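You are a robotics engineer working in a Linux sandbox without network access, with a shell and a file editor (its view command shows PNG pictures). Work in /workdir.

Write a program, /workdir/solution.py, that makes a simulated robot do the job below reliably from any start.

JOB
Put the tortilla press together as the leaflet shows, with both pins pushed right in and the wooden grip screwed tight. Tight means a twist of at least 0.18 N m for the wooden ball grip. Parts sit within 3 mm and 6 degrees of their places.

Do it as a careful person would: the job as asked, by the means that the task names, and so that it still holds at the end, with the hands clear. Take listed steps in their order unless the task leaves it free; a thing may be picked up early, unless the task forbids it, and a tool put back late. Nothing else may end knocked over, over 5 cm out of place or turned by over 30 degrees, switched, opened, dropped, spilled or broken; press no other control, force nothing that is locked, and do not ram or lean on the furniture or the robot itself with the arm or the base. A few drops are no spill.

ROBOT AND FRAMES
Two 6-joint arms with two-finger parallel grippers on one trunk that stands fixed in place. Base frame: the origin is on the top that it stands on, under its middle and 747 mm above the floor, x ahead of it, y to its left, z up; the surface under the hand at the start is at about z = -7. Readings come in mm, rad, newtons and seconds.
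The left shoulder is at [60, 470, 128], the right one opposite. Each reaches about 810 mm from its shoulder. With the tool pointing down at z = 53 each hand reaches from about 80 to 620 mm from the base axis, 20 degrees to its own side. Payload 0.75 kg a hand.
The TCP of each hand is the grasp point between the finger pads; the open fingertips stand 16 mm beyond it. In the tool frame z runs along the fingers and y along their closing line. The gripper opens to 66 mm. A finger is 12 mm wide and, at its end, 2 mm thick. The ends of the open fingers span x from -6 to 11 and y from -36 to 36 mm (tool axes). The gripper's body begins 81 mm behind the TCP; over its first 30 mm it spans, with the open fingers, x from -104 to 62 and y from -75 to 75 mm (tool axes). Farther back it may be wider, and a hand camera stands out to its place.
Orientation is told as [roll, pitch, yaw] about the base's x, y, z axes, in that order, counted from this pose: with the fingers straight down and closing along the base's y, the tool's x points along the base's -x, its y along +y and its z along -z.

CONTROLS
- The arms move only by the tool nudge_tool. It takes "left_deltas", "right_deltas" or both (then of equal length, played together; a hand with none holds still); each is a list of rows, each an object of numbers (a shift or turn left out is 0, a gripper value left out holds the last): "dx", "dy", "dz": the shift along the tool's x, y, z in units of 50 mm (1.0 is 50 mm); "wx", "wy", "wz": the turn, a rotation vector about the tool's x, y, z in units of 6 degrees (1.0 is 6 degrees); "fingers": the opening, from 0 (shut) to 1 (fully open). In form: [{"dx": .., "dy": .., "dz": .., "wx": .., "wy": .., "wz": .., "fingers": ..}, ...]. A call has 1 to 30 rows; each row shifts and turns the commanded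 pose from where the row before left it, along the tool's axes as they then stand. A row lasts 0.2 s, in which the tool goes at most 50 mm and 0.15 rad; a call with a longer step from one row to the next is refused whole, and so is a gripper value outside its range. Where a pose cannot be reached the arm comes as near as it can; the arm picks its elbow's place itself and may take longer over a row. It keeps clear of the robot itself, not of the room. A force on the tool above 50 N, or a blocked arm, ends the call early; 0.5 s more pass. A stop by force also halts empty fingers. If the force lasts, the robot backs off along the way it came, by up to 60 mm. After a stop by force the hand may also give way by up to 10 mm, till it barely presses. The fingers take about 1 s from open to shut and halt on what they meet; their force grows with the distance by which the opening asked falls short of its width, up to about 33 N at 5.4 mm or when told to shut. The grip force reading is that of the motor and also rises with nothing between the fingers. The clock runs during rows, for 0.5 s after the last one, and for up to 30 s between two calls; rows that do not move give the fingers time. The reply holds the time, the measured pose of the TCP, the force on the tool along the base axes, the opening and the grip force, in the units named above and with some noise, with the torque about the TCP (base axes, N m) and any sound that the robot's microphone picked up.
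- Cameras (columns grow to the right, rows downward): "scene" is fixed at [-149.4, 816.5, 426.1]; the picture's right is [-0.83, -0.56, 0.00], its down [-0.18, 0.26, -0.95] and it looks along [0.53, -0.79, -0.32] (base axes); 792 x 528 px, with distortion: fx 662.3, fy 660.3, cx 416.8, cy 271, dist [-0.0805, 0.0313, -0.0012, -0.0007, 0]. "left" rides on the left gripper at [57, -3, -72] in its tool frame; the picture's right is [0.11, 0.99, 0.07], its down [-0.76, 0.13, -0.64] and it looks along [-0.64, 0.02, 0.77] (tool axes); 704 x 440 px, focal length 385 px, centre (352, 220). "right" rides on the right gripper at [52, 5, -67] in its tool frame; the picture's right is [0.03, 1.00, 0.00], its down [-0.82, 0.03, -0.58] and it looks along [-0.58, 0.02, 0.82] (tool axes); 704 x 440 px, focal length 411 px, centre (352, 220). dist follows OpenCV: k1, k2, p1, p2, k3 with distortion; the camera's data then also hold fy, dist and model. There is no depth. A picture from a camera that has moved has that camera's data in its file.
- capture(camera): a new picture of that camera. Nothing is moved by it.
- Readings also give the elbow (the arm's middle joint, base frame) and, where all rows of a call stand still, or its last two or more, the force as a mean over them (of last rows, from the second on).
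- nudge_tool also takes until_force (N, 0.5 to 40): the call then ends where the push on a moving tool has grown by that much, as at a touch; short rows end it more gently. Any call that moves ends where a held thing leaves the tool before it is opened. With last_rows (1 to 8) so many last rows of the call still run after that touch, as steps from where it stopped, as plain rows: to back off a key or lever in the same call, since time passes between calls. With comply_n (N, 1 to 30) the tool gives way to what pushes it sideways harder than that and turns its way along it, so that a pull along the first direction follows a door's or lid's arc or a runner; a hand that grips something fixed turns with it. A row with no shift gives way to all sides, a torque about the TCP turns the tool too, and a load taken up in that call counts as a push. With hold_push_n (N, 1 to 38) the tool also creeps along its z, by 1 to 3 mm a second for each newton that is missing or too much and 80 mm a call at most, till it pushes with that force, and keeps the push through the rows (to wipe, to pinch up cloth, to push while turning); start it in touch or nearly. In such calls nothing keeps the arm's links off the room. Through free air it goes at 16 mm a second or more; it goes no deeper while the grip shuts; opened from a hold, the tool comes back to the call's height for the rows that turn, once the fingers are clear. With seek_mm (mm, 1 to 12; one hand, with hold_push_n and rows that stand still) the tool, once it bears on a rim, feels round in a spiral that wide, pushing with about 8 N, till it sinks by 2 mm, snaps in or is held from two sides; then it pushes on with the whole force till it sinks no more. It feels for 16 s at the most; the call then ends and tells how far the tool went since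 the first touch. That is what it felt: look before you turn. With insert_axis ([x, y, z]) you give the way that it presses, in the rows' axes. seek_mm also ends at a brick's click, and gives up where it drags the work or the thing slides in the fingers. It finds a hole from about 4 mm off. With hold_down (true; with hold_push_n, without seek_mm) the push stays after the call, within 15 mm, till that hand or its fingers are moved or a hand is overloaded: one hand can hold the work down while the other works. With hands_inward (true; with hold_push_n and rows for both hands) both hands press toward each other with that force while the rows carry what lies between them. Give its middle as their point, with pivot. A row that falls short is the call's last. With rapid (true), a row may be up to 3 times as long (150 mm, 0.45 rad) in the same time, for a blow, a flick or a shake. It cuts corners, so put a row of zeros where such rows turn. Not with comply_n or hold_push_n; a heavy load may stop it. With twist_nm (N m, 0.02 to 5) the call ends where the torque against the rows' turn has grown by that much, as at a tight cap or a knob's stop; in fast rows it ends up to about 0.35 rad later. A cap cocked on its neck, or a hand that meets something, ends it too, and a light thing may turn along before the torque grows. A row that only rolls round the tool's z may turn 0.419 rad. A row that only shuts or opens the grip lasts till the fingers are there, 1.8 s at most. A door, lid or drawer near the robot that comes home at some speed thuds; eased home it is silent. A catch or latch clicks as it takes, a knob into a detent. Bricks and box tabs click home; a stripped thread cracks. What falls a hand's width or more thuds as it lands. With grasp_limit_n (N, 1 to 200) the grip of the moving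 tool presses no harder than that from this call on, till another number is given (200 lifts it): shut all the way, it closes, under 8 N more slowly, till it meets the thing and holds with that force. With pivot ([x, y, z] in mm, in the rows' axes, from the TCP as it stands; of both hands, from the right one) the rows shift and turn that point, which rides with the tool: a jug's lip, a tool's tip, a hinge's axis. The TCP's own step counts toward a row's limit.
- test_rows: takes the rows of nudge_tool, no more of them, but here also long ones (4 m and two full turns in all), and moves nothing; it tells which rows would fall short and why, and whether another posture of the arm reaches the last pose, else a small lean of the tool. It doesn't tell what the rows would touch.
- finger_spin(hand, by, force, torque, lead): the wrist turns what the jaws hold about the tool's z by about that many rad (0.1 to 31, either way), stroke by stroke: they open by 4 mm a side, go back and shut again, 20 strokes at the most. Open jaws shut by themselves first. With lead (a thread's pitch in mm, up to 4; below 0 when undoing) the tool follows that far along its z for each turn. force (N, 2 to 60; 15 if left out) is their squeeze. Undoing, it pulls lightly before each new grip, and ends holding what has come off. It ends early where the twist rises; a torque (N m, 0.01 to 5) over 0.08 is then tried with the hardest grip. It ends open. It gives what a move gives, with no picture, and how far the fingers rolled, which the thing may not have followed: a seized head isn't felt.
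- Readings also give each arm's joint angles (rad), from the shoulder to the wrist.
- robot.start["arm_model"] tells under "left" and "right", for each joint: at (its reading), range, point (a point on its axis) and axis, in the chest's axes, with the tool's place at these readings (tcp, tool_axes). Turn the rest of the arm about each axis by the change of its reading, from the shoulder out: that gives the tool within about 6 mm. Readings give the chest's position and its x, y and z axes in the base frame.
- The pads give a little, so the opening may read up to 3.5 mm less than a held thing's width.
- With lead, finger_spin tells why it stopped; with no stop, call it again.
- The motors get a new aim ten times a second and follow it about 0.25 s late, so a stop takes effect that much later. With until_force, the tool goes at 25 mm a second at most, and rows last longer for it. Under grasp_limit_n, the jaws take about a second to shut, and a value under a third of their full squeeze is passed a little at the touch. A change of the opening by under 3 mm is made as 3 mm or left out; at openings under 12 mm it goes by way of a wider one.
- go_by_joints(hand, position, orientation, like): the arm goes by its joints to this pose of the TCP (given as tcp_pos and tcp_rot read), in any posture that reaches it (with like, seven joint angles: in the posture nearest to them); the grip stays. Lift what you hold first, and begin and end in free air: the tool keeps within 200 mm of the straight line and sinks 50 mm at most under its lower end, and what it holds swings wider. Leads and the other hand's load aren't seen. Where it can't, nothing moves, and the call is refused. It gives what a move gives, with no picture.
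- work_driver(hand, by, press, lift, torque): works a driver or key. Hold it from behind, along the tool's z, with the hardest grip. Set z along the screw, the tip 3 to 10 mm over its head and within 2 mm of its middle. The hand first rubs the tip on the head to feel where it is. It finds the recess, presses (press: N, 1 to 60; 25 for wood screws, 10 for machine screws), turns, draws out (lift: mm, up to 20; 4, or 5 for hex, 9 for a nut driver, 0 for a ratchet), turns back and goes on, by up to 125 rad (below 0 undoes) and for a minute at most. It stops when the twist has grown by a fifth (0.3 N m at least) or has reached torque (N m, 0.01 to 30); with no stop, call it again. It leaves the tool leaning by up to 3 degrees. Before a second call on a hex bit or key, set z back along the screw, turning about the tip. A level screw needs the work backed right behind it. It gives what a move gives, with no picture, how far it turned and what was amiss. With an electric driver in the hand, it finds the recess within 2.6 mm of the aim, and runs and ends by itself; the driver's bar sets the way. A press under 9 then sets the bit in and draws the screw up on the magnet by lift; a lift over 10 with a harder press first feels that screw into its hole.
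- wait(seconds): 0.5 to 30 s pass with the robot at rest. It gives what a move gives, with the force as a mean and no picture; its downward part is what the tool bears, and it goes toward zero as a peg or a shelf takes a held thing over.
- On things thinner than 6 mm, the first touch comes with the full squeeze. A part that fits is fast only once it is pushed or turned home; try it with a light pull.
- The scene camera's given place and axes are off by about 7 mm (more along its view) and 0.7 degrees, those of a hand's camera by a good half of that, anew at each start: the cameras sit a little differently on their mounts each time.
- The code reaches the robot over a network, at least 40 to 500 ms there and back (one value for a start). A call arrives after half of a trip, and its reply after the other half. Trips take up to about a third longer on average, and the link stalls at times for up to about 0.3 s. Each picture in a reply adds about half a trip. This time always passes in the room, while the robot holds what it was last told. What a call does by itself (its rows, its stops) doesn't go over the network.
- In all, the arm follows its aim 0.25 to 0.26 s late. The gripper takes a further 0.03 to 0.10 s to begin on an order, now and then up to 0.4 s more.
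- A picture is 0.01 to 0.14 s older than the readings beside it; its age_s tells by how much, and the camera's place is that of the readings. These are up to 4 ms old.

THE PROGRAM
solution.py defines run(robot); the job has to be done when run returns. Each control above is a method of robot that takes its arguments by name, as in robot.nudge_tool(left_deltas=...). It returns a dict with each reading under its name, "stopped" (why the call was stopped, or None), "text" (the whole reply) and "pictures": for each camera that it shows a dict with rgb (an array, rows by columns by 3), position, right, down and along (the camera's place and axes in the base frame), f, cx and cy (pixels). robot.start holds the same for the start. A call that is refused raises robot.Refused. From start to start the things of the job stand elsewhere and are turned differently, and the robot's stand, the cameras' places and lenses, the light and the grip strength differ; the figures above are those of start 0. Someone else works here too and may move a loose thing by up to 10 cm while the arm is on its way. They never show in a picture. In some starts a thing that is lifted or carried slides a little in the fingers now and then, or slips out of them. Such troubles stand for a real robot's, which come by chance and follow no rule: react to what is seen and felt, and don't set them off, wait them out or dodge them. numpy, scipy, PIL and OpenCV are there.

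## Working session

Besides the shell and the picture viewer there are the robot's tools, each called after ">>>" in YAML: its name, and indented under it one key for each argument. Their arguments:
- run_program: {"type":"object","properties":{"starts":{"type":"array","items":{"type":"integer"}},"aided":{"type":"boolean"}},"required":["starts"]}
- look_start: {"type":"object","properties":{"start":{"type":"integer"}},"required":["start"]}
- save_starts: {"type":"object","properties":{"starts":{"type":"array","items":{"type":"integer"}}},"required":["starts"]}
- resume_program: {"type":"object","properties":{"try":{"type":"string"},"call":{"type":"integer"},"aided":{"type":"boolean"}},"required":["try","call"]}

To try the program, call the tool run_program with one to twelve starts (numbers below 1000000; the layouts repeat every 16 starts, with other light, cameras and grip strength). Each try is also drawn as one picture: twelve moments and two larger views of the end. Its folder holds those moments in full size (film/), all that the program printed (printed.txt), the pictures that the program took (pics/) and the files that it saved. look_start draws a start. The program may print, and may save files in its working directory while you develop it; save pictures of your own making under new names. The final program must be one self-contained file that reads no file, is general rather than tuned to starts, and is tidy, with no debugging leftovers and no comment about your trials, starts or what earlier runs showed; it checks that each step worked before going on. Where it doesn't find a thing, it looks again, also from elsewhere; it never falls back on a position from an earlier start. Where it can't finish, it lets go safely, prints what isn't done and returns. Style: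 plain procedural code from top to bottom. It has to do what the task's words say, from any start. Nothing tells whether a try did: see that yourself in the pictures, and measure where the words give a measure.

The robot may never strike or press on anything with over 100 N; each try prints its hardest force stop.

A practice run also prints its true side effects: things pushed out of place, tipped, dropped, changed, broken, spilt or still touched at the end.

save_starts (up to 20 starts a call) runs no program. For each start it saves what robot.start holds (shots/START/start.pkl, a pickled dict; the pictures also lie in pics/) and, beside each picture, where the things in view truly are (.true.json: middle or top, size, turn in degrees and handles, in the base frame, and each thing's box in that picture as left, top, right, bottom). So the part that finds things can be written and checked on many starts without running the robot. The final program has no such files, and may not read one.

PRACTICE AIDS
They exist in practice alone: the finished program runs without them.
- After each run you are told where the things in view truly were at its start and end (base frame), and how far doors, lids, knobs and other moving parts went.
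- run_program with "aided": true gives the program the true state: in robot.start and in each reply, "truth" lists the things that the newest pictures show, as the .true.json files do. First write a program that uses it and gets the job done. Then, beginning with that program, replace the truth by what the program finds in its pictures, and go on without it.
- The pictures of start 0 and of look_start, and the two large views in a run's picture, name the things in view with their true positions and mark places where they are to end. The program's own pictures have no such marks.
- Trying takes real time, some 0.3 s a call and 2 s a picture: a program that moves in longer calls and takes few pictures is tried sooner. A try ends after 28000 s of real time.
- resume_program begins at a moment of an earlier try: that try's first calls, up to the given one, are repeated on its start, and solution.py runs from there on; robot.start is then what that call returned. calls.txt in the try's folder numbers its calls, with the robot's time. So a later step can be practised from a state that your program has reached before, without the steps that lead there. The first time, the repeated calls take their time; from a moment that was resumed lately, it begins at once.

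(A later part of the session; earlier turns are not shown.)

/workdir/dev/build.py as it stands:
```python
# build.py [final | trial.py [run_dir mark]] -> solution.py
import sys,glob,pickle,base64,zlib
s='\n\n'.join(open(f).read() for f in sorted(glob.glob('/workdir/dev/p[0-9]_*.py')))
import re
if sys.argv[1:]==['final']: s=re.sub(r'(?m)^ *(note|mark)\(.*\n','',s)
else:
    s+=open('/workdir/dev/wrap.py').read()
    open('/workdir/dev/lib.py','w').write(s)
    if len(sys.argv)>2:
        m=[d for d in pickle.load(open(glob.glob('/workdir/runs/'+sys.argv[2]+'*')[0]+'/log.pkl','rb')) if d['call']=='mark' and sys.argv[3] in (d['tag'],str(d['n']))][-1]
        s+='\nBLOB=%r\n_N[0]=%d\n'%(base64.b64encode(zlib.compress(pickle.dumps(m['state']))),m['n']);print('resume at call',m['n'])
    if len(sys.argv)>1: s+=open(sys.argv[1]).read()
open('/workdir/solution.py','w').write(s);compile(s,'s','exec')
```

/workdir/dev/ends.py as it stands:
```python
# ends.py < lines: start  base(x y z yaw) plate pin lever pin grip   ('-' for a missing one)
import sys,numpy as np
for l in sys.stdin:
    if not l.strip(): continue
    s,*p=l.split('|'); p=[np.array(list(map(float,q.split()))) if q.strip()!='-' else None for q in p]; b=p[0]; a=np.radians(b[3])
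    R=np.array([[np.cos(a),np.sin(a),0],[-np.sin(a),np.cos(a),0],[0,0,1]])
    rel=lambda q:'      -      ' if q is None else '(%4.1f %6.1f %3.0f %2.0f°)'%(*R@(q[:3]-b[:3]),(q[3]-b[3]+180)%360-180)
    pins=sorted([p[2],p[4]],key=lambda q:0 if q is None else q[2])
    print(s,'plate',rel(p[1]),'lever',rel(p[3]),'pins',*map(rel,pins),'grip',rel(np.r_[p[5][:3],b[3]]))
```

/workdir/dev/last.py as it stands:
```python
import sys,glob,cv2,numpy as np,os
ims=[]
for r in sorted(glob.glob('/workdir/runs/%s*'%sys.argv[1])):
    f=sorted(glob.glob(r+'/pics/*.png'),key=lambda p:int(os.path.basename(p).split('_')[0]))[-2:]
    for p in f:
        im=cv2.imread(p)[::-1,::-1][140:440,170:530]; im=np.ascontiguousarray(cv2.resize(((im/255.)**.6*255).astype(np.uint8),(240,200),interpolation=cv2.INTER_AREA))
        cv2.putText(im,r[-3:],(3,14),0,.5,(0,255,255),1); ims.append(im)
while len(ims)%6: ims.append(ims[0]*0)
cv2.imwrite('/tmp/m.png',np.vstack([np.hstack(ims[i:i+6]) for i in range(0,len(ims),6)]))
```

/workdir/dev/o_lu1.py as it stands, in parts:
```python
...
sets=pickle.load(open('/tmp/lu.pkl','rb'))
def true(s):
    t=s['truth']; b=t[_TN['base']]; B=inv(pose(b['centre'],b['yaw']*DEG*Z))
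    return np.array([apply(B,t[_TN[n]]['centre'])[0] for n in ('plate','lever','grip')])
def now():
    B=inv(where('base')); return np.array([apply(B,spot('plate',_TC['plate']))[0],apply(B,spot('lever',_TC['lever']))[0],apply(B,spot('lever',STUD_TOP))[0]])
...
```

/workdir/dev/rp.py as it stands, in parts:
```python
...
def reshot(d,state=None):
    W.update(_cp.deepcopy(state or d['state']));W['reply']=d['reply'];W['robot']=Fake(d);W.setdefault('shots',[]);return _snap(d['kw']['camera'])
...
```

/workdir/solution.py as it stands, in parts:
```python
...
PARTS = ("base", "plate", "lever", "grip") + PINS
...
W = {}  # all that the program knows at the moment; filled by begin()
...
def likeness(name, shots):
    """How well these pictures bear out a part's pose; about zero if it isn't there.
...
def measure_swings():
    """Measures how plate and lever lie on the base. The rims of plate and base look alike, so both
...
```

```bash
cd /workdir/dev; cat > o_lu3.py <<'E'
from o_lu1 import *
from rp import _cp,_see
def one(k):
    s=sets[k]
    S=[reshot(c) for c in s['C']+s['B']]; st=s['C'][-1]['state']; W.update(_cp.deepcopy(st))
    lib.inspect_press=lambda h:S[6:8]; lib.park=lambda h:None; lib.look=lambda h,*a:S[0 if h=='right' else 3]; lib.note=lambda *a:None
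    lib.measure_swings()
    return true(s),now(),[round(likeness(n,[S[0],S[3]])) for n in PARTS[:3]]
R=Pool(2).map(one,range(len(sets)))
print(np.array([r[2] for r in R]).T); E=np.array([r[1]-r[0] for r in R]); print(E.mean(0),E.std(0),abs(E).max(0))
E
time python3 o_lu3.py; python3 build.py final; python3 lint.py; awk 'length>112' ../solution.py | wc -l
```

```text
[[13 12 14 18 17 18 19 20 19  9  8  9 16 14 13 11 13 15 14 14 13 15 13 12 17 16 18 19 18 13 14 14 13 14 14]
 [42 42 42 40 43 40 45 42 40 40 41 37 38 40 42 43 40 39 43 39 40 42 42 41 43 42 40 39 38 41 41 39 42 37 41]
 [30 29 27 30 30 32 27 25 24 28 24 18 27 21 28 25 25 30 27 21 25 31 27 26 30 23 24 21 22 28 24 28 26 22 24]]
[ 0.2 -0.1  0.2] [0.5 0.4 0.7] [0.9 1.  1.5]
unused run
2020 lines
0
real	1m5.103s
user	1m51.098s
sys	0m0.549s
```

>>> run_program:
  starts: [390,391,392,393,394,395,396,397,398,399,400,401]

```text
start 390: the program ran to its end; ended at 1110 s after 641 calls; force stops 0; side effects: none; picture: runs/061_start390/film.png
truly, at the start (base frame, mm): tortilla press base middle [321.0, 100.0, 37.0], turned -77.0 degrees; press top plate middle [384.0, 275.0, 18.0], turned -81.0 degrees; hinge pin middle [311.0, -198.0, 25.0], turned 22.0 degrees; press lever middle [369.0, -94.0, 25.0], turned -100.0 degrees; hinge pin middle [430.0, -197.0, 14.0], turned -114.0 degrees; wooden ball grip middle [320.0, 429.0, 23.0], turned -123.0 degrees; green drying board middle [333.0, 80.0, 8.0], turned -89.0 degrees; tortilla press leaflet middle [600.0, 113.0, 128.0], turned -90.0 degrees
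truly, at the end (base frame, mm): tortilla press base middle [294.0, 63.0, 37.0], turned -101.0 degrees; press top plate middle [308.0, 59.0, 38.0], turned -101.0 degrees; hinge pin middle [194.0, 72.0, 61.0], turned -100.0 degrees; press lever middle [300.0, 62.0, 64.0], turned -101.0 degrees; hinge pin middle [391.0, 33.0, 35.0], turned -101.0 degrees; wooden ball grip middle [400.0, 43.0, 84.0], turned 21.0 degrees; green drying board middle [334.0, 81.0, 8.0], turned -89.0 degrees; tortilla press leaflet middle [600.0, 113.0, 128.0], turned -90.0 degrees
Setback: the lever has slipped from the fingers.
The tortilla press is put together.

start 391: the program ran to its end; ended at 809 s after 510 calls; force stops 0; side effects: none; picture: runs/061_start391/film.png
truly, at the start (base frame, mm): tortilla press base middle [314.0, -23.0, 38.0], turned -80.0 degrees; press top plate middle [271.0, 190.0, 17.0], turned -125.0 degrees; hinge pin middle [389.0, -361.0, 13.0], turned 44.0 degrees; press lever middle [407.0, -179.0, 24.0], turned 119.0 degrees; hinge pin middle [467.0, -354.0, 13.0], turned 98.0 degrees; wooden ball grip middle [265.0, 430.0, 13.0], turned 168.0 degrees; green drying board middle [319.0, -28.0, 6.0], turned -77.0 degrees; tortilla press leaflet middle [578.0, 58.0, 127.0], turned -76.0 degrees
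truly, at the end (base frame, mm): tortilla press base middle [285.0, 23.0, 38.0], turned -113.0 degrees; press top plate middle [300.0, 18.0, 39.0], turned -113.0 degrees; hinge pin middle [184.0, 54.0, 62.0], turned -113.0 degrees; press lever middle [291.0, 21.0, 66.0], turned -113.0 degrees; hinge pin middle [378.0, -29.0, 35.0], turned -113.0 degrees; wooden ball grip middle [389.0, -21.0, 87.0], turned -100.0 degrees; green drying board middle [319.0, -27.0, 6.0], turned -77.0 degrees; tortilla press leaflet middle [578.0, 58.0, 127.0], turned -76.0 degrees
The tortilla press is put together.

start 392: the program ran to its end; ended at 1169 s after 603 calls; force stops 0; side effects: none; picture: runs/061_start392/film.png
truly, at the start (base frame, mm): tortilla press base middle [327.0, 37.0, 34.0], turned -104.0 degrees; press top plate middle [355.0, 254.0, 15.0], turned 113.0 degrees; hinge pin middle [262.0, -190.0, 12.0], turned 39.0 degrees; press lever middle [339.0, -144.0, 22.0], turned -96.0 degrees; hinge pin middle [386.0, -318.0, 12.0], turned -153.0 degrees; wooden ball grip middle [410.0, 366.0, 21.0], turned -96.0 degrees; green drying board middle [333.0, 22.0, 6.0], turned -93.0 degrees; tortilla press leaflet middle [602.0, 109.0, 126.0], turned -91.0 degrees
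truly, at the end (base frame, mm): tortilla press base middle [283.0, 40.0, 34.0], turned -97.0 degrees; press top plate middle [296.0, 38.0, 35.0], turned -98.0 degrees; hinge pin middle [187.0, 42.0, 56.0], turned -97.0 degrees; press lever middle [289.0, 40.0, 59.0], turned -97.0 degrees; hinge pin middle [376.0, 17.0, 31.0], turned -98.0 degrees; wooden ball grip middle [385.0, 28.0, 79.0], turned 58.0 degrees; green drying board middle [333.0, 25.0, 6.0], turned -92.0 degrees; tortilla press leaflet middle [602.0, 109.0, 126.0], turned -91.0 degrees
The tortilla press is put together.

start 393: the program ran to its end; ended at 1574 s after 916 calls; force stops 0; side effects: none; picture: runs/061_start393/film.png
truly, at the start (base frame, mm): tortilla press base middle [274.0, -59.0, 40.0], turned -93.0 degrees; press top plate middle [243.0, 132.0, 21.0], turned -118.0 degrees; hinge pin middle [341.0, -281.0, 18.0], turned -8.0 degrees; press lever middle [319.0, -216.0, 28.0], turned 103.0 degrees; hinge pin middle [391.0, -363.0, 18.0], turned 20.0 degrees; wooden ball grip middle [147.0, 276.0, 27.0], turned 23.0 degrees
truly, at the end (base frame, mm): tortilla press base middle [204.0, 10.0, 40.0], turned -108.0 degrees; press top plate middle [217.0, 6.0, 41.0], turned -108.0 degrees; hinge pin middle [109.0, 30.0, 63.0], turned -108.0 degrees; press lever middle [209.0, 8.0, 66.0], turned -108.0 degrees; hinge pin middle [293.0, -30.0, 38.0], turned -108.0 degrees; wooden ball grip middle [302.0, -23.0, 86.0], turned -119.0 degrees; green drying board middle [277.0, -59.0, 12.0], turned -78.0 degrees
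Setback: the second pin doesn't go through its hinge.
Setback: the second pin doesn't go through its hinge.
The tortilla press is put together.

start 394: the program ran to its end; ended at 1209 s after 667 calls; force stops 0; side effects: none; picture: runs/061_start394/film.png
truly, at the start (base frame, mm): tortilla press base middle [338.0, 78.0, 42.0], turned -89.0 degrees; press top plate middle [343.0, 280.0, 23.0], turned -152.0 degrees; hinge pin middle [363.0, -268.0, 19.0], turned 92.0 degrees; press lever middle [358.0, -130.0, 27.0], turned -99.0 degrees; hinge pin middle [397.0, -255.0, 19.0], turned 84.0 degrees; wooden ball grip middle [443.0, 403.0, 28.0], turned -9.0 degrees; green drying board middle [345.0, 62.0, 12.0], turned -93.0 degrees; tortilla press leaflet middle [612.0, 60.0, 132.0], turned -92.0 degrees
truly, at the end (base frame, mm): tortilla press base middle [303.0, 44.0, 42.0], turned -85.0 degrees; press top plate middle [318.0, 46.0, 43.0], turned -85.0 degrees; hinge pin middle [203.0, 24.0, 66.0], turned -84.0 degrees; press lever middle [309.0, 45.0, 69.0], turned -85.0 degrees; hinge pin middle [406.0, 43.0, 40.0], turned -85.0 degrees; wooden ball grip middle [412.0, 54.0, 90.0], turned 5.0 degrees; green drying board middle [358.0, 75.0, 12.0], turned -92.0 degrees
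Setback: the first pin has slipped from the fingers.
The tortilla press is put together.

start 395: the program ran to its end; ended at 968 s after 542 calls; force stops 0; side effects: none; picture: runs/061_start395/film.png
truly, at the start (base frame, mm): tortilla press base middle [288.0, -23.0, 35.0], turned 66.0 degrees; press top plate middle [302.0, 226.0, 15.0], turned 69.0 degrees; hinge pin middle [224.0, -220.0, 11.0], turned -110.0 degrees; press lever middle [244.0, -141.0, 22.0], turned -106.0 degrees; wooden ball grip middle [442.0, 427.0, 12.0], turned 9.0 degrees
truly, at the end (base frame, mm): tortilla press base middle [254.0, 53.0, 35.0], turned -111.0 degrees; press top plate middle [267.0, 48.0, 36.0], turned -111.0 degrees; hinge pin middle [154.0, 79.0, 59.0], turned -111.0 degrees; press lever middle [259.0, 50.0, 63.0], turned -111.0 degrees; hinge pin middle [346.0, 5.0, 32.0], turned -111.0 degrees; wooden ball grip middle [357.0, 12.0, 84.0], turned 28.0 degrees; green drying board middle [271.0, 7.0, 5.0], turned -100.0 degrees; tortilla press leaflet middle [546.0, -30.0, 125.0], turned -102.0 degrees
The tortilla press is put together.

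start 396: the program ran to its end; ended at 1117 s after 639 calls; force stops 0; side effects: none; picture: runs/061_start396/film.png
truly, at the start (base frame, mm): tortilla press base middle [275.0, -2.0, 39.0], turned 5.0 degrees; press top plate middle [355.0, 244.0, 19.0], turned -6.0 degrees; hinge pin middle [288.0, -336.0, 15.0], turned -176.0 degrees; press lever middle [412.0, -130.0, 19.0], turned -8.0 degrees; hinge pin middle [342.0, -271.0, 15.0], turned 23.0 degrees; wooden ball grip middle [293.0, 379.0, 25.0], turned -1.0 degrees; green drying board middle [284.0, 33.0, 9.0], turned -96.0 degrees; tortilla press leaflet middle [576.0, 48.0, 130.0], turned -94.0 degrees
truly, at the end (base frame, mm): tortilla press base middle [233.0, 76.0, 39.0], turned -88.0 degrees; press top plate middle [248.0, 76.0, 40.0], turned -87.0 degrees; hinge pin middle [133.0, 61.0, 62.0], turned -88.0 degrees; press lever middle [239.0, 77.0, 65.0], turned -87.0 degrees; hinge pin middle [335.0, 69.0, 36.0], turned -88.0 degrees; wooden ball grip middle [341.0, 82.0, 86.0], turned 119.0 degrees; green drying board middle [284.0, 34.0, 9.0], turned -96.0 degrees
The tortilla press is put together.

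start 397: the program ran to its end; ended at 1406 s after 788 calls; force stops 0; side effects: none; picture: runs/061_start397/film.png
truly, at the start (base frame, mm): tortilla press base middle [325.0, 74.0, 34.0], turned -82.0 degrees; press top plate middle [335.0, 297.0, 15.0], turned -128.0 degrees; hinge pin middle [322.0, -254.0, 12.0], turned 20.0 degrees; press lever middle [344.0, -106.0, 22.0], turned 85.0 degrees; hinge pin middle [412.0, -283.0, 12.0], turned 66.0 degrees; wooden ball grip middle [393.0, 427.0, 21.0], turned 179.0 degrees; green drying board middle [338.0, 58.0, 6.0], turned -91.0 degrees; tortilla press leaflet middle [609.0, 56.0, 126.0], turned -90.0 degrees
truly, at the end (base frame, mm): tortilla press base middle [331.0, 66.0, 34.0], turned -86.0 degrees; press top plate middle [344.0, 67.0, 35.0], turned -86.0 degrees; hinge pin middle [236.0, 48.0, 57.0], turned -86.0 degrees; press lever middle [336.0, 67.0, 60.0], turned -85.0 degrees; hinge pin middle [428.0, 62.0, 32.0], turned -87.0 degrees; wooden ball grip middle [434.0, 75.0, 79.0], turned -167.0 degrees; green drying board middle [339.0, 58.0, 6.0], turned -91.0 degrees
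Setback: the plate doesn't lie in its place.
Setback: the fingers have missed the plate.
The tortilla press is put together.

start 398: the program ran to its end; ended at 1017 s after 597 calls; force stops 0; side effects: none; picture: runs/061_start398/film.png
truly, at the start (base frame, mm): tortilla press base middle [316.0, -7.0, 34.0], turned -104.0 degrees; press top plate middle [406.0, 203.0, 14.0], turned 43.0 degrees; hinge pin middle [298.0, -248.0, 10.0], turned 18.0 degrees; press lever middle [348.0, -127.0, 21.0], turned -97.0 degrees; hinge pin middle [372.0, -312.0, 10.0], turned 133.0 degrees; wooden ball grip middle [461.0, 505.0, 10.0], turned -126.0 degrees; green drying board middle [335.0, 38.0, 4.0], turned -95.0 degrees; tortilla press leaflet middle [605.0, 39.0, 124.0], turned -97.0 degrees
truly, at the end (base frame, mm): tortilla press base middle [296.0, -4.0, 34.0], turned -110.0 degrees; press top plate middle [310.0, -7.0, 35.0], turned -110.0 degrees; hinge pin middle [388.0, -49.0, 31.0], turned -111.0 degrees; press lever middle [302.0, -5.0, 61.0], turned -110.0 degrees; hinge pin middle [197.0, 21.0, 57.0], turned -110.0 degrees; wooden ball grip middle [399.0, -41.0, 82.0], turned -146.0 degrees; green drying board middle [336.0, 39.0, 4.0], turned -95.0 degrees
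The tortilla press is put together.

start 399: the program ran to its end; ended at 1183 s after 601 calls; force stops 0; side effects: none; picture: runs/061_start399/film.png
truly, at the start (base frame, mm): tortilla press base middle [248.0, -79.0, 34.0], turned -61.0 degrees; press top plate middle [242.0, 160.0, 15.0], turned 116.0 degrees; hinge pin middle [335.0, -366.0, 12.0], turned -136.0 degrees; press lever middle [289.0, -224.0, 20.0], turned -90.0 degrees; hinge pin middle [420.0, -307.0, 12.0], turned -25.0 degrees; wooden ball grip middle [281.0, 283.0, 21.0], turned -65.0 degrees; green drying board middle [272.0, -77.0, 6.0], turned -80.0 degrees; window sash middle [653.0, 548.0, 569.0], turned to 0.0 degrees (shut 0.0, open 80.0); window handle middle [537.0, 753.0, 527.0], turned to 0.0 degrees (shut 0.0, open 90.0); tortilla press leaflet middle [539.0, -40.0, 127.0], turned -79.0 degrees
truly, at the end (base frame, mm): tortilla press base middle [217.0, 9.0, 34.0], turned -105.0 degrees; press top plate middle [229.0, 5.0, 34.0], turned -105.0 degrees; hinge pin middle [124.0, 24.0, 55.0], turned -106.0 degrees; press lever middle [222.0, 8.0, 58.0], turned -105.0 degrees; hinge pin middle [304.0, -25.0, 31.0], turned -105.0 degrees; wooden ball grip middle [314.0, -17.0, 77.0], turned -142.0 degrees; green drying board middle [272.0, -77.0, 6.0], turned -80.0 degrees; tortilla press leaflet middle [539.0, -40.0, 127.0], turned -79.0 degrees
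truly, parts that move: window sash turns from 0 (shut) to 80 (open) degrees: 0 at the start, 0 to 0 on the way, 0 at the end; window handle turns from 0 (shut) to 90 (open) degrees: 0 at the start, 0 to 0 on the way, 0 at the end
Setback: the first pin isn't right in.
The tortilla press is put together.

start 400: the program ran to its end; ended at 940 s after 562 calls; force stops 0; side effects: none; picture: runs/061_start400/film.png
truly, at the start (base frame, mm): tortilla press base middle [298.0, -46.0, 34.0], turned -80.0 degrees; press top plate middle [251.0, 152.0, 15.0], turned 121.0 degrees; hinge pin middle [330.0, -316.0, 17.0], turned -80.0 degrees; press lever middle [335.0, -199.0, 22.0], turned 102.0 degrees; hinge pin middle [422.0, -388.0, 11.0], turned -157.0 degrees; wooden ball grip middle [351.0, 331.0, 20.0], turned -158.0 degrees; green drying board middle [313.0, -44.0, 5.0], turned -80.0 degrees; tortilla press leaflet middle [567.0, 38.0, 125.0], turned -80.0 degrees
truly, at the end (base frame, mm): tortilla press base middle [264.0, 29.0, 34.0], turned -108.0 degrees; press top plate middle [277.0, 24.0, 34.0], turned -107.0 degrees; hinge pin middle [169.0, 48.0, 56.0], turned -107.0 degrees; press lever middle [270.0, 28.0, 59.0], turned -107.0 degrees; hinge pin middle [353.0, -10.0, 31.0], turned -107.0 degrees; wooden ball grip middle [364.0, -1.0, 79.0], turned -53.0 degrees; green drying board middle [313.0, -43.0, 5.0], turned -80.0 degrees; tortilla press leaflet middle [567.0, 38.0, 125.0], turned -80.0 degrees
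Setback: the first pin is no longer where it was.
The tortilla press is put together.

start 401: the program ran to its end; ended at 1609 s after 670 calls; force stops 0; side effects: none; picture: runs/061_start401/film.png
truly, at the start (base frame, mm): tortilla press base middle [342.0, 61.0, 35.0], turned -89.0 degrees; press top plate middle [329.0, 295.0, 16.0], turned -134.0 degrees; hinge pin middle [370.0, -180.0, 12.0], turned -102.0 degrees; press lever middle [360.0, -86.0, 22.0], turned -88.0 degrees; hinge pin middle [476.0, -208.0, 12.0], turned -14.0 degrees; wooden ball grip middle [470.0, 315.0, 21.0], turned 127.0 degrees; green drying board middle [352.0, 77.0, 6.0], turned -88.0 degrees; tortilla press leaflet middle [622.0, 91.0, 126.0], turned -88.0 degrees
truly, at the end (base frame, mm): tortilla press base middle [307.0, 70.0, 35.0], turned -98.0 degrees; press top plate middle [321.0, 68.0, 35.0], turned -98.0 degrees; hinge pin middle [208.0, 73.0, 57.0], turned -97.0 degrees; press lever middle [312.0, 70.0, 60.0], turned -98.0 degrees; hinge pin middle [402.0, 46.0, 32.0], turned -98.0 degrees; wooden ball grip middle [410.0, 56.0, 80.0], turned -49.0 degrees; green drying board middle [353.0, 78.0, 6.0], turned -88.0 degrees; tortilla press leaflet middle [622.0, 91.0, 126.0], turned -88.0 degrees
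Setback: the lever has slipped from the fingers.
Setback: the lever has slipped from the fingers.
The tortilla press is put together.
```

```bash
cd /workdir/dev; mkdir -p ../final4; cp ../solution.py p[1-9]_*.py ../final4/; python3 ends.py <<'E'
390|294 63 37 -101|308 59 38 -101|194 72 61 -100|300 62 64 -101|391 33 35 -101|400 43 84
391|285 23 38 -113|300 18 39 -113|184 54 62 -113|291 21 66 -113|378 -29 35 -113|389 -21 87
392|283 40 34 -97|296 38 35 -98|187 42 56 -97|289 40 59 -97|376 17 31 -98|385 28 79
393|204 10 40 -108|217 6 41 -108|109 30 63 -108|209 8 66 -108|293 -30 38 -108|302 -23 86
394|303 44 42 -85|318 46 43 -85|203 24 66 -84|309 45 69 -85|406 43 40 -85|412 54 90
395|254 53 35 -111|267 48 36 -111|154 79 59 -111|259 50 63 -111|346 5 32 -111|357 12 84
396|233 76 39 -88|248 76 40 -87|133 61 62 -88|239 77 65 -87|335 69 36 -88|341 82 86
397|331 66 34 -86|344 67 35 -86|236 48 57 -86|336 67 60 -85|428 62 32 -87|434 75 79
398|296 -4 34 -110|310 -7 35 -110|388 -49 31 -111|302 -5 61 -110|197 21 57 -110|399 -41 82
399|217 9 34 -105|229 5 34 -105|124 24 55 -106|222 8 58 -105|304 -25 31 -105|314 -17 77
400|264 29 34 -108|277 24 34 -107|169 48 56 -107|270 28 59 -107|353 -10 31 -107|364 -1 79
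401|307 70 35 -98|321 68 35 -98|208 73 57 -97|312 70 60 -98|402 46 32 -98|410 56 80
E
python3 last.py 061; ls ../runs/061_start401; cat p8_grip.py
```

```text
390 plate ( 1.3   14.5   1  0°) lever (-0.2    6.1  27  0°) pins (10.9  100.9  -2  0°) (10.2  -99.9  24  1°) grip (-0.6  107.9  47  0°)
391 plate (-1.3   15.8   1  0°) lever (-0.5    6.3  28  0°) pins (11.5  105.9  -3  0°) (10.9 -105.1  24  0°) grip (-0.1  112.9  49  0°)
392 plate ( 0.4   13.1   1 -1°) lever (-0.7    6.0  25  0°) pins (11.5   95.1  -3 -1°) ( 9.7  -95.5  22  0°) grip (-0.5  102.7  45  0°)
393 plate (-0.2   13.6   1  0°) lever ( 0.4    5.4  26  0°) pins (10.5   97.0  -2  0°) (10.3  -96.5  23  0°) grip ( 1.1  103.4  46  0°)
394 plate (-0.7   15.1   1  0°) lever (-0.5    6.1  27  0°) pins (10.0  102.5  -2  0°) (11.2 -101.4  24  1°) grip (-0.5  109.5  48  0°)
395 plate ( 0.0   13.9   1  0°) lever ( 1.0    5.7  28  0°) pins (11.8  103.1  -3  0°) (11.6 -102.7  24  0°) grip ( 1.4  110.9  49  0°)
396 plate ( 0.5   15.0   1  1°) lever (-0.8    6.0  26  1°) pins (10.6  101.7  -3  0°) (11.5 -100.5  23  0°) grip (-2.2  108.1  47  0°)
397 plate (-0.1   13.0   1  0°) lever (-0.6    5.1  26  1°) pins (10.8   96.5  -2 -1°) (11.3  -96.0  23  0°) grip (-1.8  103.4  45  0°)
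398 plate (-2.0   14.2   1  0°) lever (-1.1    6.0  27  0°) pins (10.8  101.8  -3 -1°) (10.4 -101.6  23  0°) grip (-0.5  109.4  48  0°)
399 plate ( 0.8   12.6   0  0°) lever (-0.3    5.1  24  0°) pins (10.3   92.8  -3  0°) ( 9.6  -93.7  21 -1°) grip ( 0.0  100.4  43  0°)
400 plate ( 0.7   13.9   0  1°) lever (-0.9    6.0  25  1°) pins ( 9.6   96.7  -3  1°) (11.3  -96.2  22  1°) grip (-2.4  104.4  45  0°)
401 plate ( 0.0   14.1   0  0°) lever (-0.7    5.0  25  0°) pins (10.5   97.4  -3  0°) (10.8  -98.5  22  1°) grip (-0.5  103.9  45  0°)
calls.txt
film
film.png
pics
printed.txt
solution.py
# ---------------------------------------------------------------- the grip

STROKE_END = 2.3  # how far the wrist rolls to either side
TIGHT = 0.18  # N m


def lower_on_stud():
    hand, top = hand_of("grip"), size() * (STUD_TOP[2] - BOSS_TOP)
    roll = joints_for(hand, tool_for("grip", seat("grip")))[5]
    bring("grip", pose((top + 12) * Z, roll * Z))
    for _ in range(6):
        move("grip", raised(seat("grip"), top + 6), 5)
        settle("grip", raised(seat("grip"), top + 4), ZERO, (1.5, 1.5, 2), 6)
        watch("grip", both=True)
        settle("grip", raised(seat("grip"), top + 2), ZERO, (0.7, 0.7, 1.5))
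        for height in (top - 2, top - 5, top - 8):
            settle("grip", raised(seat("grip"), height), ZERO, (0.8, 0.8, 1.2), 2)
        seen = watch("grip", 0.8, 0.04, True)
        note('on stud', miss("grip"), where("grip")[:2, 2] / DEG, W["est"]["grip"][:3, 3])
        if seen and engaged("grip", 3):
            return
    raise Setback("the grip doesn't go on the stud")


def roll_wrist(hand, by, step=0.4, **options):
    count = max(1, int(np.ceil(abs(by) / step)))
    W["aim"][hand] = W["aim"][hand] + by * np.r_[ZERO, Z]
    return nudge(hand, [{"wz": float(by / count / (6 * DEG))}] * count, **options)


def twist(hand):
    """The greatest torque against the wrist as it rolls on a little."""
    torque = 0
    for _ in range(6):
        roll_wrist(hand, 0.02)
        torque = max(torque, -where(hand)[:3, 2] @ W["reply"][hand + "_ft_torque"])
        if torque > 2.3 * TIGHT:
            break
    return torque


def tighten(hand, idle):
    """Squeezes harder by steps until the twist is well over the mark. The pads slip before the
    thread can come to harm."""
    for squeeze in (17, 24, 200, 200):
        fingers(hand, 0, grasp_limit_n=squeeze)
        torque = twist(hand) - idle
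        note('twist', squeeze, round(torque, 2), round(idle, 2))
        if torque > 1.6 * TIGHT or (squeeze > 17 and torque < 0.3 * TIGHT):
            break
    return torque


def grip_on_stud(hand):
    """Measures how far down the grip has come, with the fingers open round it."""
    loosen("grip", (0.4, 0.4, 1.5), 0.02)
    loosen("lever", 0.3, (0.003, 0, 0.015))
    loosen("base", (1, 1, 0), 0.01 * Z)
    for eye in (OTHER[hand], hand):
        shot = snap(eye)
        if [see(shot, part) for part in ("base", "lever", "grip")][-1]:
            return engaged("grip")
    return False


def screw_tight():
    """Turns the grip down stroke by stroke, with a light squeeze, and then tightens it."""
    hand, idle, torque = hand_of("grip"), None, 0
    fingers(hand, 0, grasp_limit_n=12)
    del W["held"][hand]
    attach("grip", "lever")
    for _ in range(14):
        free = roll_wrist(hand, STROKE_END - W["joints"][hand][5], 0.2, twist_nm=0.1)
        if idle is not None and (not free or miss("grip")[2] < 0.5):
            torque = tighten(hand, idle)
        fingers(hand, 52)
        roll_wrist(hand, -STROKE_END - 0.4 - W["joints"][hand][5])
        if not grip_on_stud(hand):
            break
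        note('stroke', free, miss("grip"), base_state() / [1, 1, DEG])
        if torque > 1.25 * TIGHT and miss("grip")[2] < 1.8:
            let_go(hand)
            return
        if idle is None:
            roll_wrist(hand, 0.05)
            idle = twist(hand)
        settle(hand, where("grip") @ pose(30 * size() * Z), ZERO, (1, 1, 2), 6)
        fingers(hand, 0, grasp_limit_n=12)
    raise Setback("the grip doesn't screw tight")


def screw_grip():
    take("grip")
    if not engaged("grip"):
        lower_on_stud()
    mark('on stud')
    screw_tight()
```

View /tmp/m.png

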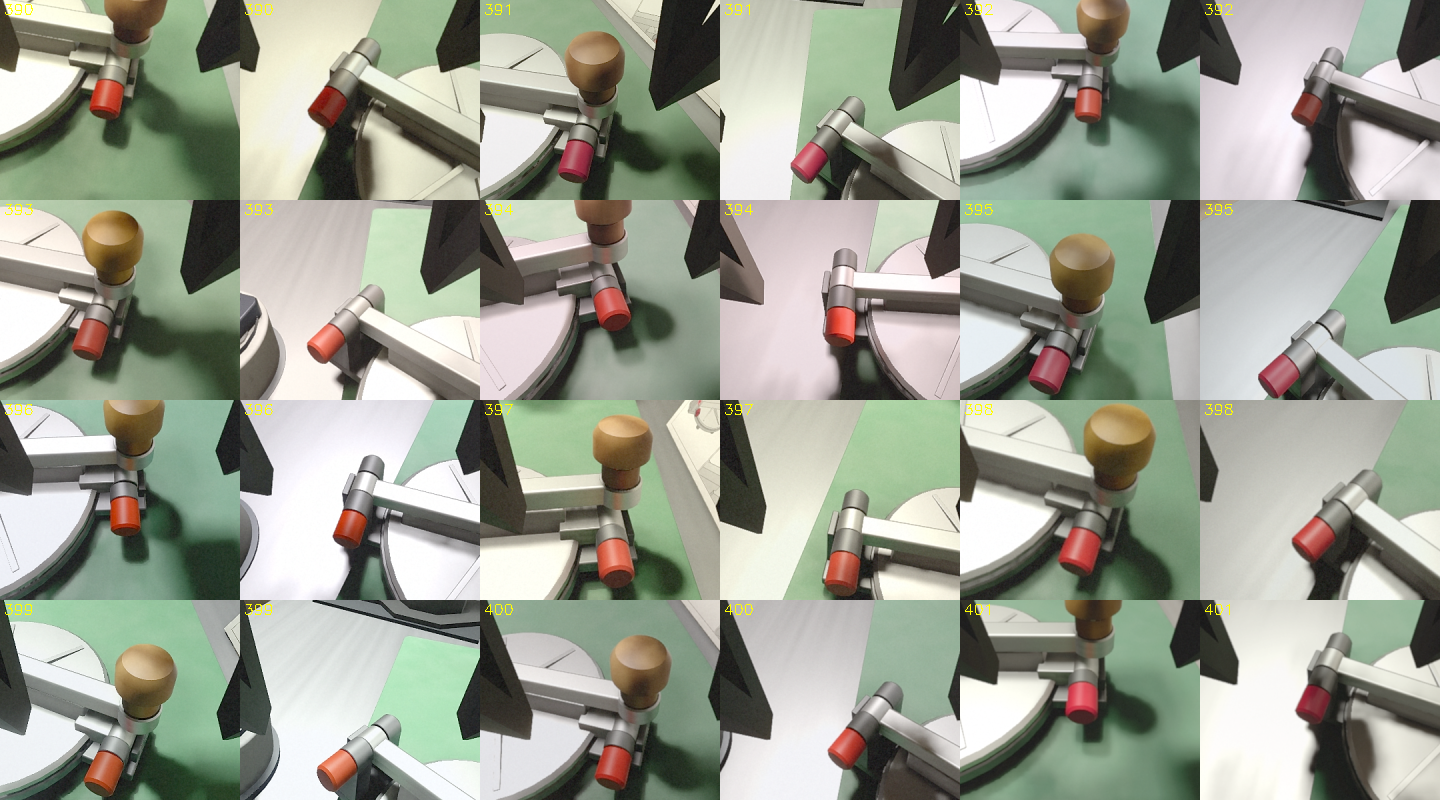

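>>> run_program:
  starts: [402,403,404,405,406,407,408,409,410,411,412,413]

```text
start 402: the program ran to its end; ended at 1057 s after 550 calls; force stops 1, the hardest at 54 N; side effects: none; picture: runs/062_start402/film.png
truly, at the start (base frame, mm): tortilla press base middle [255.0, 41.0, 40.0], turned -100.0 degrees; press top plate middle [318.0, 270.0, 21.0], turned 157.0 degrees; hinge pin middle [173.0, -305.0, 17.0], turned 46.0 degrees; press lever middle [256.0, -132.0, 26.0], turned -62.0 degrees; hinge pin middle [313.0, -302.0, 17.0], turned -2.0 degrees; wooden ball grip middle [414.0, 377.0, 26.0], turned -169.0 degrees; tortilla press leaflet middle [525.0, -15.0, 131.0], turned -102.0 degrees
truly, at the end (base frame, mm): tortilla press base middle [220.0, 70.0, 40.0], turned -109.0 degrees; press top plate middle [233.0, 65.0, 41.0], turned -109.0 degrees; hinge pin middle [123.0, 91.0, 63.0], turned -109.0 degrees; press lever middle [225.0, 69.0, 66.0], turned -109.0 degrees; hinge pin middle [310.0, 28.0, 37.0], turned -110.0 degrees; wooden ball grip middle [320.0, 37.0, 86.0], turned 149.0 degrees; green drying board middle [270.0, 47.0, 11.0], turned -100.0 degrees; tortilla press leaflet middle [525.0, -15.0, 131.0], turned -102.0 degrees
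Setback: the lever has slipped from the fingers.
The tortilla press is put together.

start 403: the program ran to its end; ended at 1076 s after 637 calls; force stops 0; side effects: none; picture: runs/062_start403/film.png
truly, at the start (base frame, mm): tortilla press base middle [298.0, 19.0, 40.0], turned -122.0 degrees; press top plate middle [347.0, 230.0, 20.0], turned -166.0 degrees; hinge pin middle [232.0, -181.0, 16.0], turned 133.0 degrees; press lever middle [280.0, -108.0, 25.0], turned -123.0 degrees; hinge pin middle [337.0, -256.0, 17.0], turned -49.0 degrees; wooden ball grip middle [472.0, 235.0, 26.0], turned 23.0 degrees; tortilla press leaflet middle [579.0, -2.0, 130.0], turned -106.0 degrees; green drying board middle [305.0, 46.0, 10.0], turned -103.0 degrees
truly, at the end (base frame, mm): tortilla press base middle [270.0, 49.0, 40.0], turned -104.0 degrees; press top plate middle [284.0, 45.0, 41.0], turned -104.0 degrees; hinge pin middle [367.0, 13.0, 38.0], turned -104.0 degrees; press lever middle [276.0, 48.0, 68.0], turned -104.0 degrees; hinge pin middle [167.0, 63.0, 64.0], turned -104.0 degrees; wooden ball grip middle [378.0, 23.0, 89.0], turned -48.0 degrees; green drying board middle [306.0, 47.0, 10.0], turned -103.0 degrees
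Setback: the second pin isn't right in.
The tortilla press is put together.

start 404: the program ran to its end; ended at 1161 s after 563 calls; force stops 0; side effects: none; picture: runs/062_start404/film.png
truly, at the start (base frame, mm): tortilla press base middle [314.0, 49.0, 42.0], turned -98.0 degrees; press top plate middle [385.0, 271.0, 22.0], turned -33.0 degrees; hinge pin middle [311.0, -321.0, 18.0], turned 162.0 degrees; press lever middle [328.0, -120.0, 28.0], turned 93.0 degrees; hinge pin middle [370.0, -293.0, 18.0], turned -139.0 degrees; wooden ball grip middle [425.0, 436.0, 27.0], turned -163.0 degrees; green drying board middle [320.0, 64.0, 11.0], turned -90.0 degrees; tortilla press leaflet middle [593.0, 85.0, 131.0], turned -89.0 degrees
truly, at the end (base frame, mm): tortilla press base middle [278.0, 48.0, 42.0], turned -91.0 degrees; press top plate middle [292.0, 48.0, 43.0], turned -90.0 degrees; hinge pin middle [382.0, 35.0, 39.0], turned -91.0 degrees; press lever middle [284.0, 48.0, 70.0], turned -91.0 degrees; hinge pin middle [173.0, 38.0, 66.0], turned -90.0 degrees; wooden ball grip middle [390.0, 46.0, 91.0], turned -151.0 degrees; green drying board middle [320.0, 66.0, 11.0], turned -90.0 degrees; tortilla press leaflet middle [593.0, 85.0, 131.0], turned -89.0 degrees
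Setback: the lever has slipped from the fingers.
Setback: the grip is no longer where it was.
The tortilla press is put together.

start 405: the program ran to its end; ended at 893 s after 580 calls; force stops 0; side effects: none; picture: runs/062_start405/film.png
truly, at the start (base frame, mm): tortilla press base middle [249.0, -53.0, 37.0], turned -72.0 degrees; press top plate middle [214.0, 124.0, 19.0], turned -81.0 degrees; hinge pin middle [280.0, -341.0, 15.0], turned 11.0 degrees; press lever middle [308.0, -218.0, 25.0], turned 109.0 degrees; hinge pin middle [414.0, -385.0, 15.0], turned 49.0 degrees; wooden ball grip middle [205.0, 316.0, 24.0], turned 22.0 degrees; window sash middle [610.0, 599.0, 572.0], turned to 0.0 degrees (shut 0.0, open 80.0); green drying board middle [255.0, -48.0, 9.0], turned -76.0 degrees
truly, at the end (base frame, mm): tortilla press base middle [210.0, 10.0, 37.0], turned -109.0 degrees; press top plate middle [223.0, 5.0, 38.0], turned -109.0 degrees; hinge pin middle [297.0, -31.0, 35.0], turned -110.0 degrees; press lever middle [216.0, 9.0, 63.0], turned -109.0 degrees; hinge pin middle [116.0, 31.0, 59.0], turned -109.0 degrees; wooden ball grip middle [307.0, -22.0, 83.0], turned -121.0 degrees; green drying board middle [255.0, -48.0, 9.0], turned -76.0 degrees
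truly, parts that move: window sash turns from 0 (shut) to 80 (open) degrees: 0 at the start, 0 to 0 on the way, 0 at the end
The tortilla press is put together.

start 406: the program ran to its end; ended at 933 s after 559 calls; force stops 0; side effects: none; picture: runs/062_start406/film.png
truly, at the start (base frame, mm): tortilla press base middle [321.0, 101.0, 37.0], turned -77.0 degrees; press top plate middle [384.0, 275.0, 18.0], turned -81.0 degrees; hinge pin middle [311.0, -198.0, 25.0], turned 22.0 degrees; press lever middle [369.0, -94.0, 25.0], turned -100.0 degrees; hinge pin middle [428.0, -196.0, 14.0], turned -114.0 degrees; wooden ball grip middle [319.0, 429.0, 23.0], turned -123.0 degrees; green drying board middle [333.0, 81.0, 8.0], turned -89.0 degrees; tortilla press leaflet middle [600.0, 113.0, 128.0], turned -90.0 degrees
truly, at the end (base frame, mm): tortilla press base middle [285.0, 44.0, 37.0], turned -92.0 degrees; press top plate middle [299.0, 43.0, 38.0], turned -92.0 degrees; hinge pin middle [184.0, 36.0, 61.0], turned -92.0 degrees; press lever middle [291.0, 44.0, 64.0], turned -91.0 degrees; hinge pin middle [385.0, 30.0, 35.0], turned -92.0 degrees; wooden ball grip middle [393.0, 42.0, 84.0], turned 24.0 degrees; green drying board middle [331.0, 88.0, 8.0], turned -89.0 degrees; tortilla press leaflet middle [600.0, 113.0, 128.0], turned -90.0 degrees
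The tortilla press is put together.

start 407: the program ran to its end; ended at 962 s after 555 calls; force stops 0; side effects: none; picture: runs/062_start407/film.png
truly, at the start (base frame, mm): tortilla press base middle [314.0, -23.0, 38.0], turned -80.0 degrees; press top plate middle [271.0, 190.0, 17.0], turned -125.0 degrees; hinge pin middle [389.0, -361.0, 13.0], turned 44.0 degrees; press lever middle [407.0, -179.0, 24.0], turned 119.0 degrees; hinge pin middle [467.0, -354.0, 13.0], turned 98.0 degrees; wooden ball grip middle [266.0, 427.0, 13.0], turned 168.0 degrees; window sash middle [660.0, 652.0, 569.0], turned to 0.0 degrees (shut 0.0, open 80.0)
truly, at the end (base frame, mm): tortilla press base middle [280.0, 22.0, 38.0], turned -114.0 degrees; press top plate middle [293.0, 16.0, 39.0], turned -114.0 degrees; hinge pin middle [372.0, -31.0, 35.0], turned -114.0 degrees; press lever middle [285.0, 21.0, 66.0], turned -114.0 degrees; hinge pin middle [179.0, 55.0, 62.0], turned -114.0 degrees; wooden ball grip middle [383.0, -23.0, 87.0], turned -101.0 degrees; green drying board middle [319.0, -27.0, 6.0], turned -77.0 degrees; tortilla press leaflet middle [578.0, 58.0, 127.0], turned -76.0 degrees
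truly, parts that move: window sash turns from 0 (shut) to 80 (open) degrees: 0 at the start, 0 to 0 on the way, 0 at the end
Setback: the first pin isn't right in.
The tortilla press is put together.

start 408: the program ran to its end; ended at 3118 s after 1517 calls; force stops 0; side effects: none; picture: runs/062_start408/film.png
truly, at the start (base frame, mm): tortilla press base middle [327.0, 37.0, 34.0], turned -104.0 degrees; press top plate middle [355.0, 254.0, 15.0], turned 113.0 degrees; hinge pin middle [262.0, -189.0, 12.0], turned 39.0 degrees; press lever middle [339.0, -143.0, 22.0], turned -96.0 degrees; hinge pin middle [386.0, -318.0, 12.0], turned -153.0 degrees; wooden ball grip middle [410.0, 366.0, 21.0], turned -96.0 degrees; green drying board middle [333.0, 22.0, 6.0], turned -92.0 degrees; tortilla press leaflet middle [602.0, 110.0, 126.0], turned -91.0 degrees
truly, at the end (base frame, mm): tortilla press base middle [274.0, 1.0, 34.0], turned -126.0 degrees; press top plate middle [282.0, -11.0, 35.0], turned -123.0 degrees; hinge pin middle [191.0, 49.0, 56.0], turned -126.0 degrees; press lever middle [356.0, 51.0, 34.0], turned 173.0 degrees; hinge pin middle [345.0, -65.0, 31.0], turned -125.0 degrees; wooden ball grip middle [499.0, -31.0, 9.0], turned -19.0 degrees; green drying board middle [333.0, 23.0, 6.0], turned -92.0 degrees; tortilla press leaflet middle [627.0, 107.0, 126.0], turned -91.0 degrees
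Setback: the lever doesn't lie in its place.
Setback: the grip doesn't screw tight.
Setback: the grip doesn't screw tight.
Setback: the lever is no longer where it was.
Setback: the lever is no longer where it was.
Setback: the grip doesn't screw tight.
Setback: the grip doesn't go on the stud.
Setback: the grip doesn't screw tight.
Setback: the fingers have missed the grip.
Setback: the grip is no longer where it was.
Setback: the fingers have missed the grip.
Setback: the grip is no longer where it was.
Setback: the grip is no longer where it was.
Setback: the grip is no longer where it was.
Setback: the grip is no longer where it was.
Setback: the grip is no longer where it was.
Setback: the grip is no longer where it was.
Setback: the grip is no longer where it was.
Setback: the grip is no longer where it was.
Setback: the grip is no longer where it was.
Not done: fitting the grip, lining up and checking the parts.

start 409: the program ran to its end; ended at 1159 s after 675 calls; force stops 0; side effects: none; picture: runs/062_start409/film.png
truly, at the start (base frame, mm): tortilla press base middle [274.0, -59.0, 40.0], turned -93.0 degrees; press top plate middle [243.0, 132.0, 21.0], turned -118.0 degrees; hinge pin middle [341.0, -282.0, 18.0], turned -8.0 degrees; press lever middle [319.0, -216.0, 28.0], turned 103.0 degrees; hinge pin middle [391.0, -363.0, 18.0], turned 20.0 degrees; wooden ball grip middle [147.0, 276.0, 27.0], turned 23.0 degrees; green drying board middle [276.0, -60.0, 12.0], turned -78.0 degrees
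truly, at the end (base frame, mm): tortilla press base middle [228.0, -13.0, 40.0], turned -87.0 degrees; press top plate middle [242.0, -12.0, 41.0], turned -86.0 degrees; hinge pin middle [132.0, -28.0, 63.0], turned -88.0 degrees; press lever middle [234.0, -13.0, 66.0], turned -87.0 degrees; hinge pin middle [325.0, -18.0, 38.0], turned -88.0 degrees; wooden ball grip middle [332.0, -8.0, 86.0], turned -117.0 degrees; green drying board middle [275.0, -57.0, 12.0], turned -77.0 degrees
The tortilla press is put together.

start 410: the program ran to its end; ended at 1121 s after 582 calls; force stops 0; side effects: none; picture: runs/062_start410/film.png
truly, at the start (base frame, mm): tortilla press base middle [338.0, 79.0, 42.0], turned -89.0 degrees; press top plate middle [343.0, 280.0, 23.0], turned -152.0 degrees; hinge pin middle [376.0, -272.0, 19.0], turned 83.0 degrees; press lever middle [358.0, -129.0, 27.0], turned -99.0 degrees; hinge pin middle [397.0, -254.0, 19.0], turned 84.0 degrees; wooden ball grip middle [442.0, 403.0, 28.0], turned -9.0 degrees; green drying board middle [345.0, 62.0, 12.0], turned -93.0 degrees; tortilla press leaflet middle [612.0, 60.0, 132.0], turned -92.0 degrees
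truly, at the end (base frame, mm): tortilla press base middle [298.0, 71.0, 42.0], turned -97.0 degrees; press top plate middle [312.0, 69.0, 43.0], turned -97.0 degrees; hinge pin middle [195.0, 72.0, 66.0], turned -96.0 degrees; press lever middle [303.0, 71.0, 69.0], turned -97.0 degrees; hinge pin middle [397.0, 47.0, 40.0], turned -97.0 degrees; wooden ball grip middle [406.0, 59.0, 90.0], turned 6.0 degrees; green drying board middle [345.0, 63.0, 12.0], turned -93.0 degrees
The tortilla press is put together.

start 411: the program ran to its end; ended at 1244 s after 607 calls; force stops 0; side effects: none; picture: runs/062_start411/film.png
truly, at the start (base frame, mm): tortilla press base middle [288.0, -23.0, 35.0], turned 66.0 degrees; press top plate middle [302.0, 226.0, 15.0], turned 69.0 degrees; hinge pin middle [224.0, -220.0, 11.0], turned -110.0 degrees; press lever middle [244.0, -141.0, 22.0], turned -106.0 degrees; hinge pin middle [299.0, -316.0, 11.0], turned 117.0 degrees; wooden ball grip middle [442.0, 427.0, 12.0], turned 9.0 degrees; green drying board middle [267.0, 3.0, 5.0], turned -100.0 degrees; tortilla press leaflet middle [546.0, -30.0, 125.0], turned -102.0 degrees
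truly, at the end (base frame, mm): tortilla press base middle [238.0, 63.0, 35.0], turned -110.0 degrees; press top plate middle [251.0, 58.0, 36.0], turned -109.0 degrees; hinge pin middle [137.0, 87.0, 59.0], turned -110.0 degrees; press lever middle [243.0, 61.0, 63.0], turned -110.0 degrees; hinge pin middle [331.0, 18.0, 33.0], turned -111.0 degrees; wooden ball grip middle [341.0, 25.0, 84.0], turned 173.0 degrees; green drying board middle [270.0, 4.0, 5.0], turned -100.0 degrees
Setback: the lever has slipped from the fingers.
Setback: the grip is no longer where it was.
The tortilla press is put together.

start 412: the simulator could not run this start; take another

start 413: the program ran to its end; ended at 1316 s after 701 calls; force stops 0; side effects: none; picture: runs/062_start413/film.png
truly, at the start (base frame, mm): tortilla press base middle [325.0, 74.0, 34.0], turned -82.0 degrees; press top plate middle [335.0, 297.0, 15.0], turned -128.0 degrees; hinge pin middle [322.0, -254.0, 12.0], turned 20.0 degrees; press lever middle [344.0, -106.0, 22.0], turned 85.0 degrees; hinge pin middle [412.0, -283.0, 12.0], turned 66.0 degrees; wooden ball grip middle [393.0, 427.0, 21.0], turned 179.0 degrees; green drying board middle [338.0, 58.0, 6.0], turned -91.0 degrees; tortilla press leaflet middle [609.0, 56.0, 126.0], turned -90.0 degrees
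truly, at the end (base frame, mm): tortilla press base middle [290.0, 46.0, 34.0], turned -104.0 degrees; press top plate middle [304.0, 42.0, 35.0], turned -104.0 degrees; hinge pin middle [194.0, 59.0, 57.0], turned -104.0 degrees; press lever middle [296.0, 45.0, 60.0], turned -104.0 degrees; hinge pin middle [382.0, 12.0, 31.0], turned -104.0 degrees; wooden ball grip middle [391.0, 21.0, 79.0], turned -171.0 degrees; green drying board middle [338.0, 60.0, 6.0], turned -91.0 degrees
Setback: the plate is no longer where it was.
Setback: the first pin isn't right in.
The tortilla press is put together.
```

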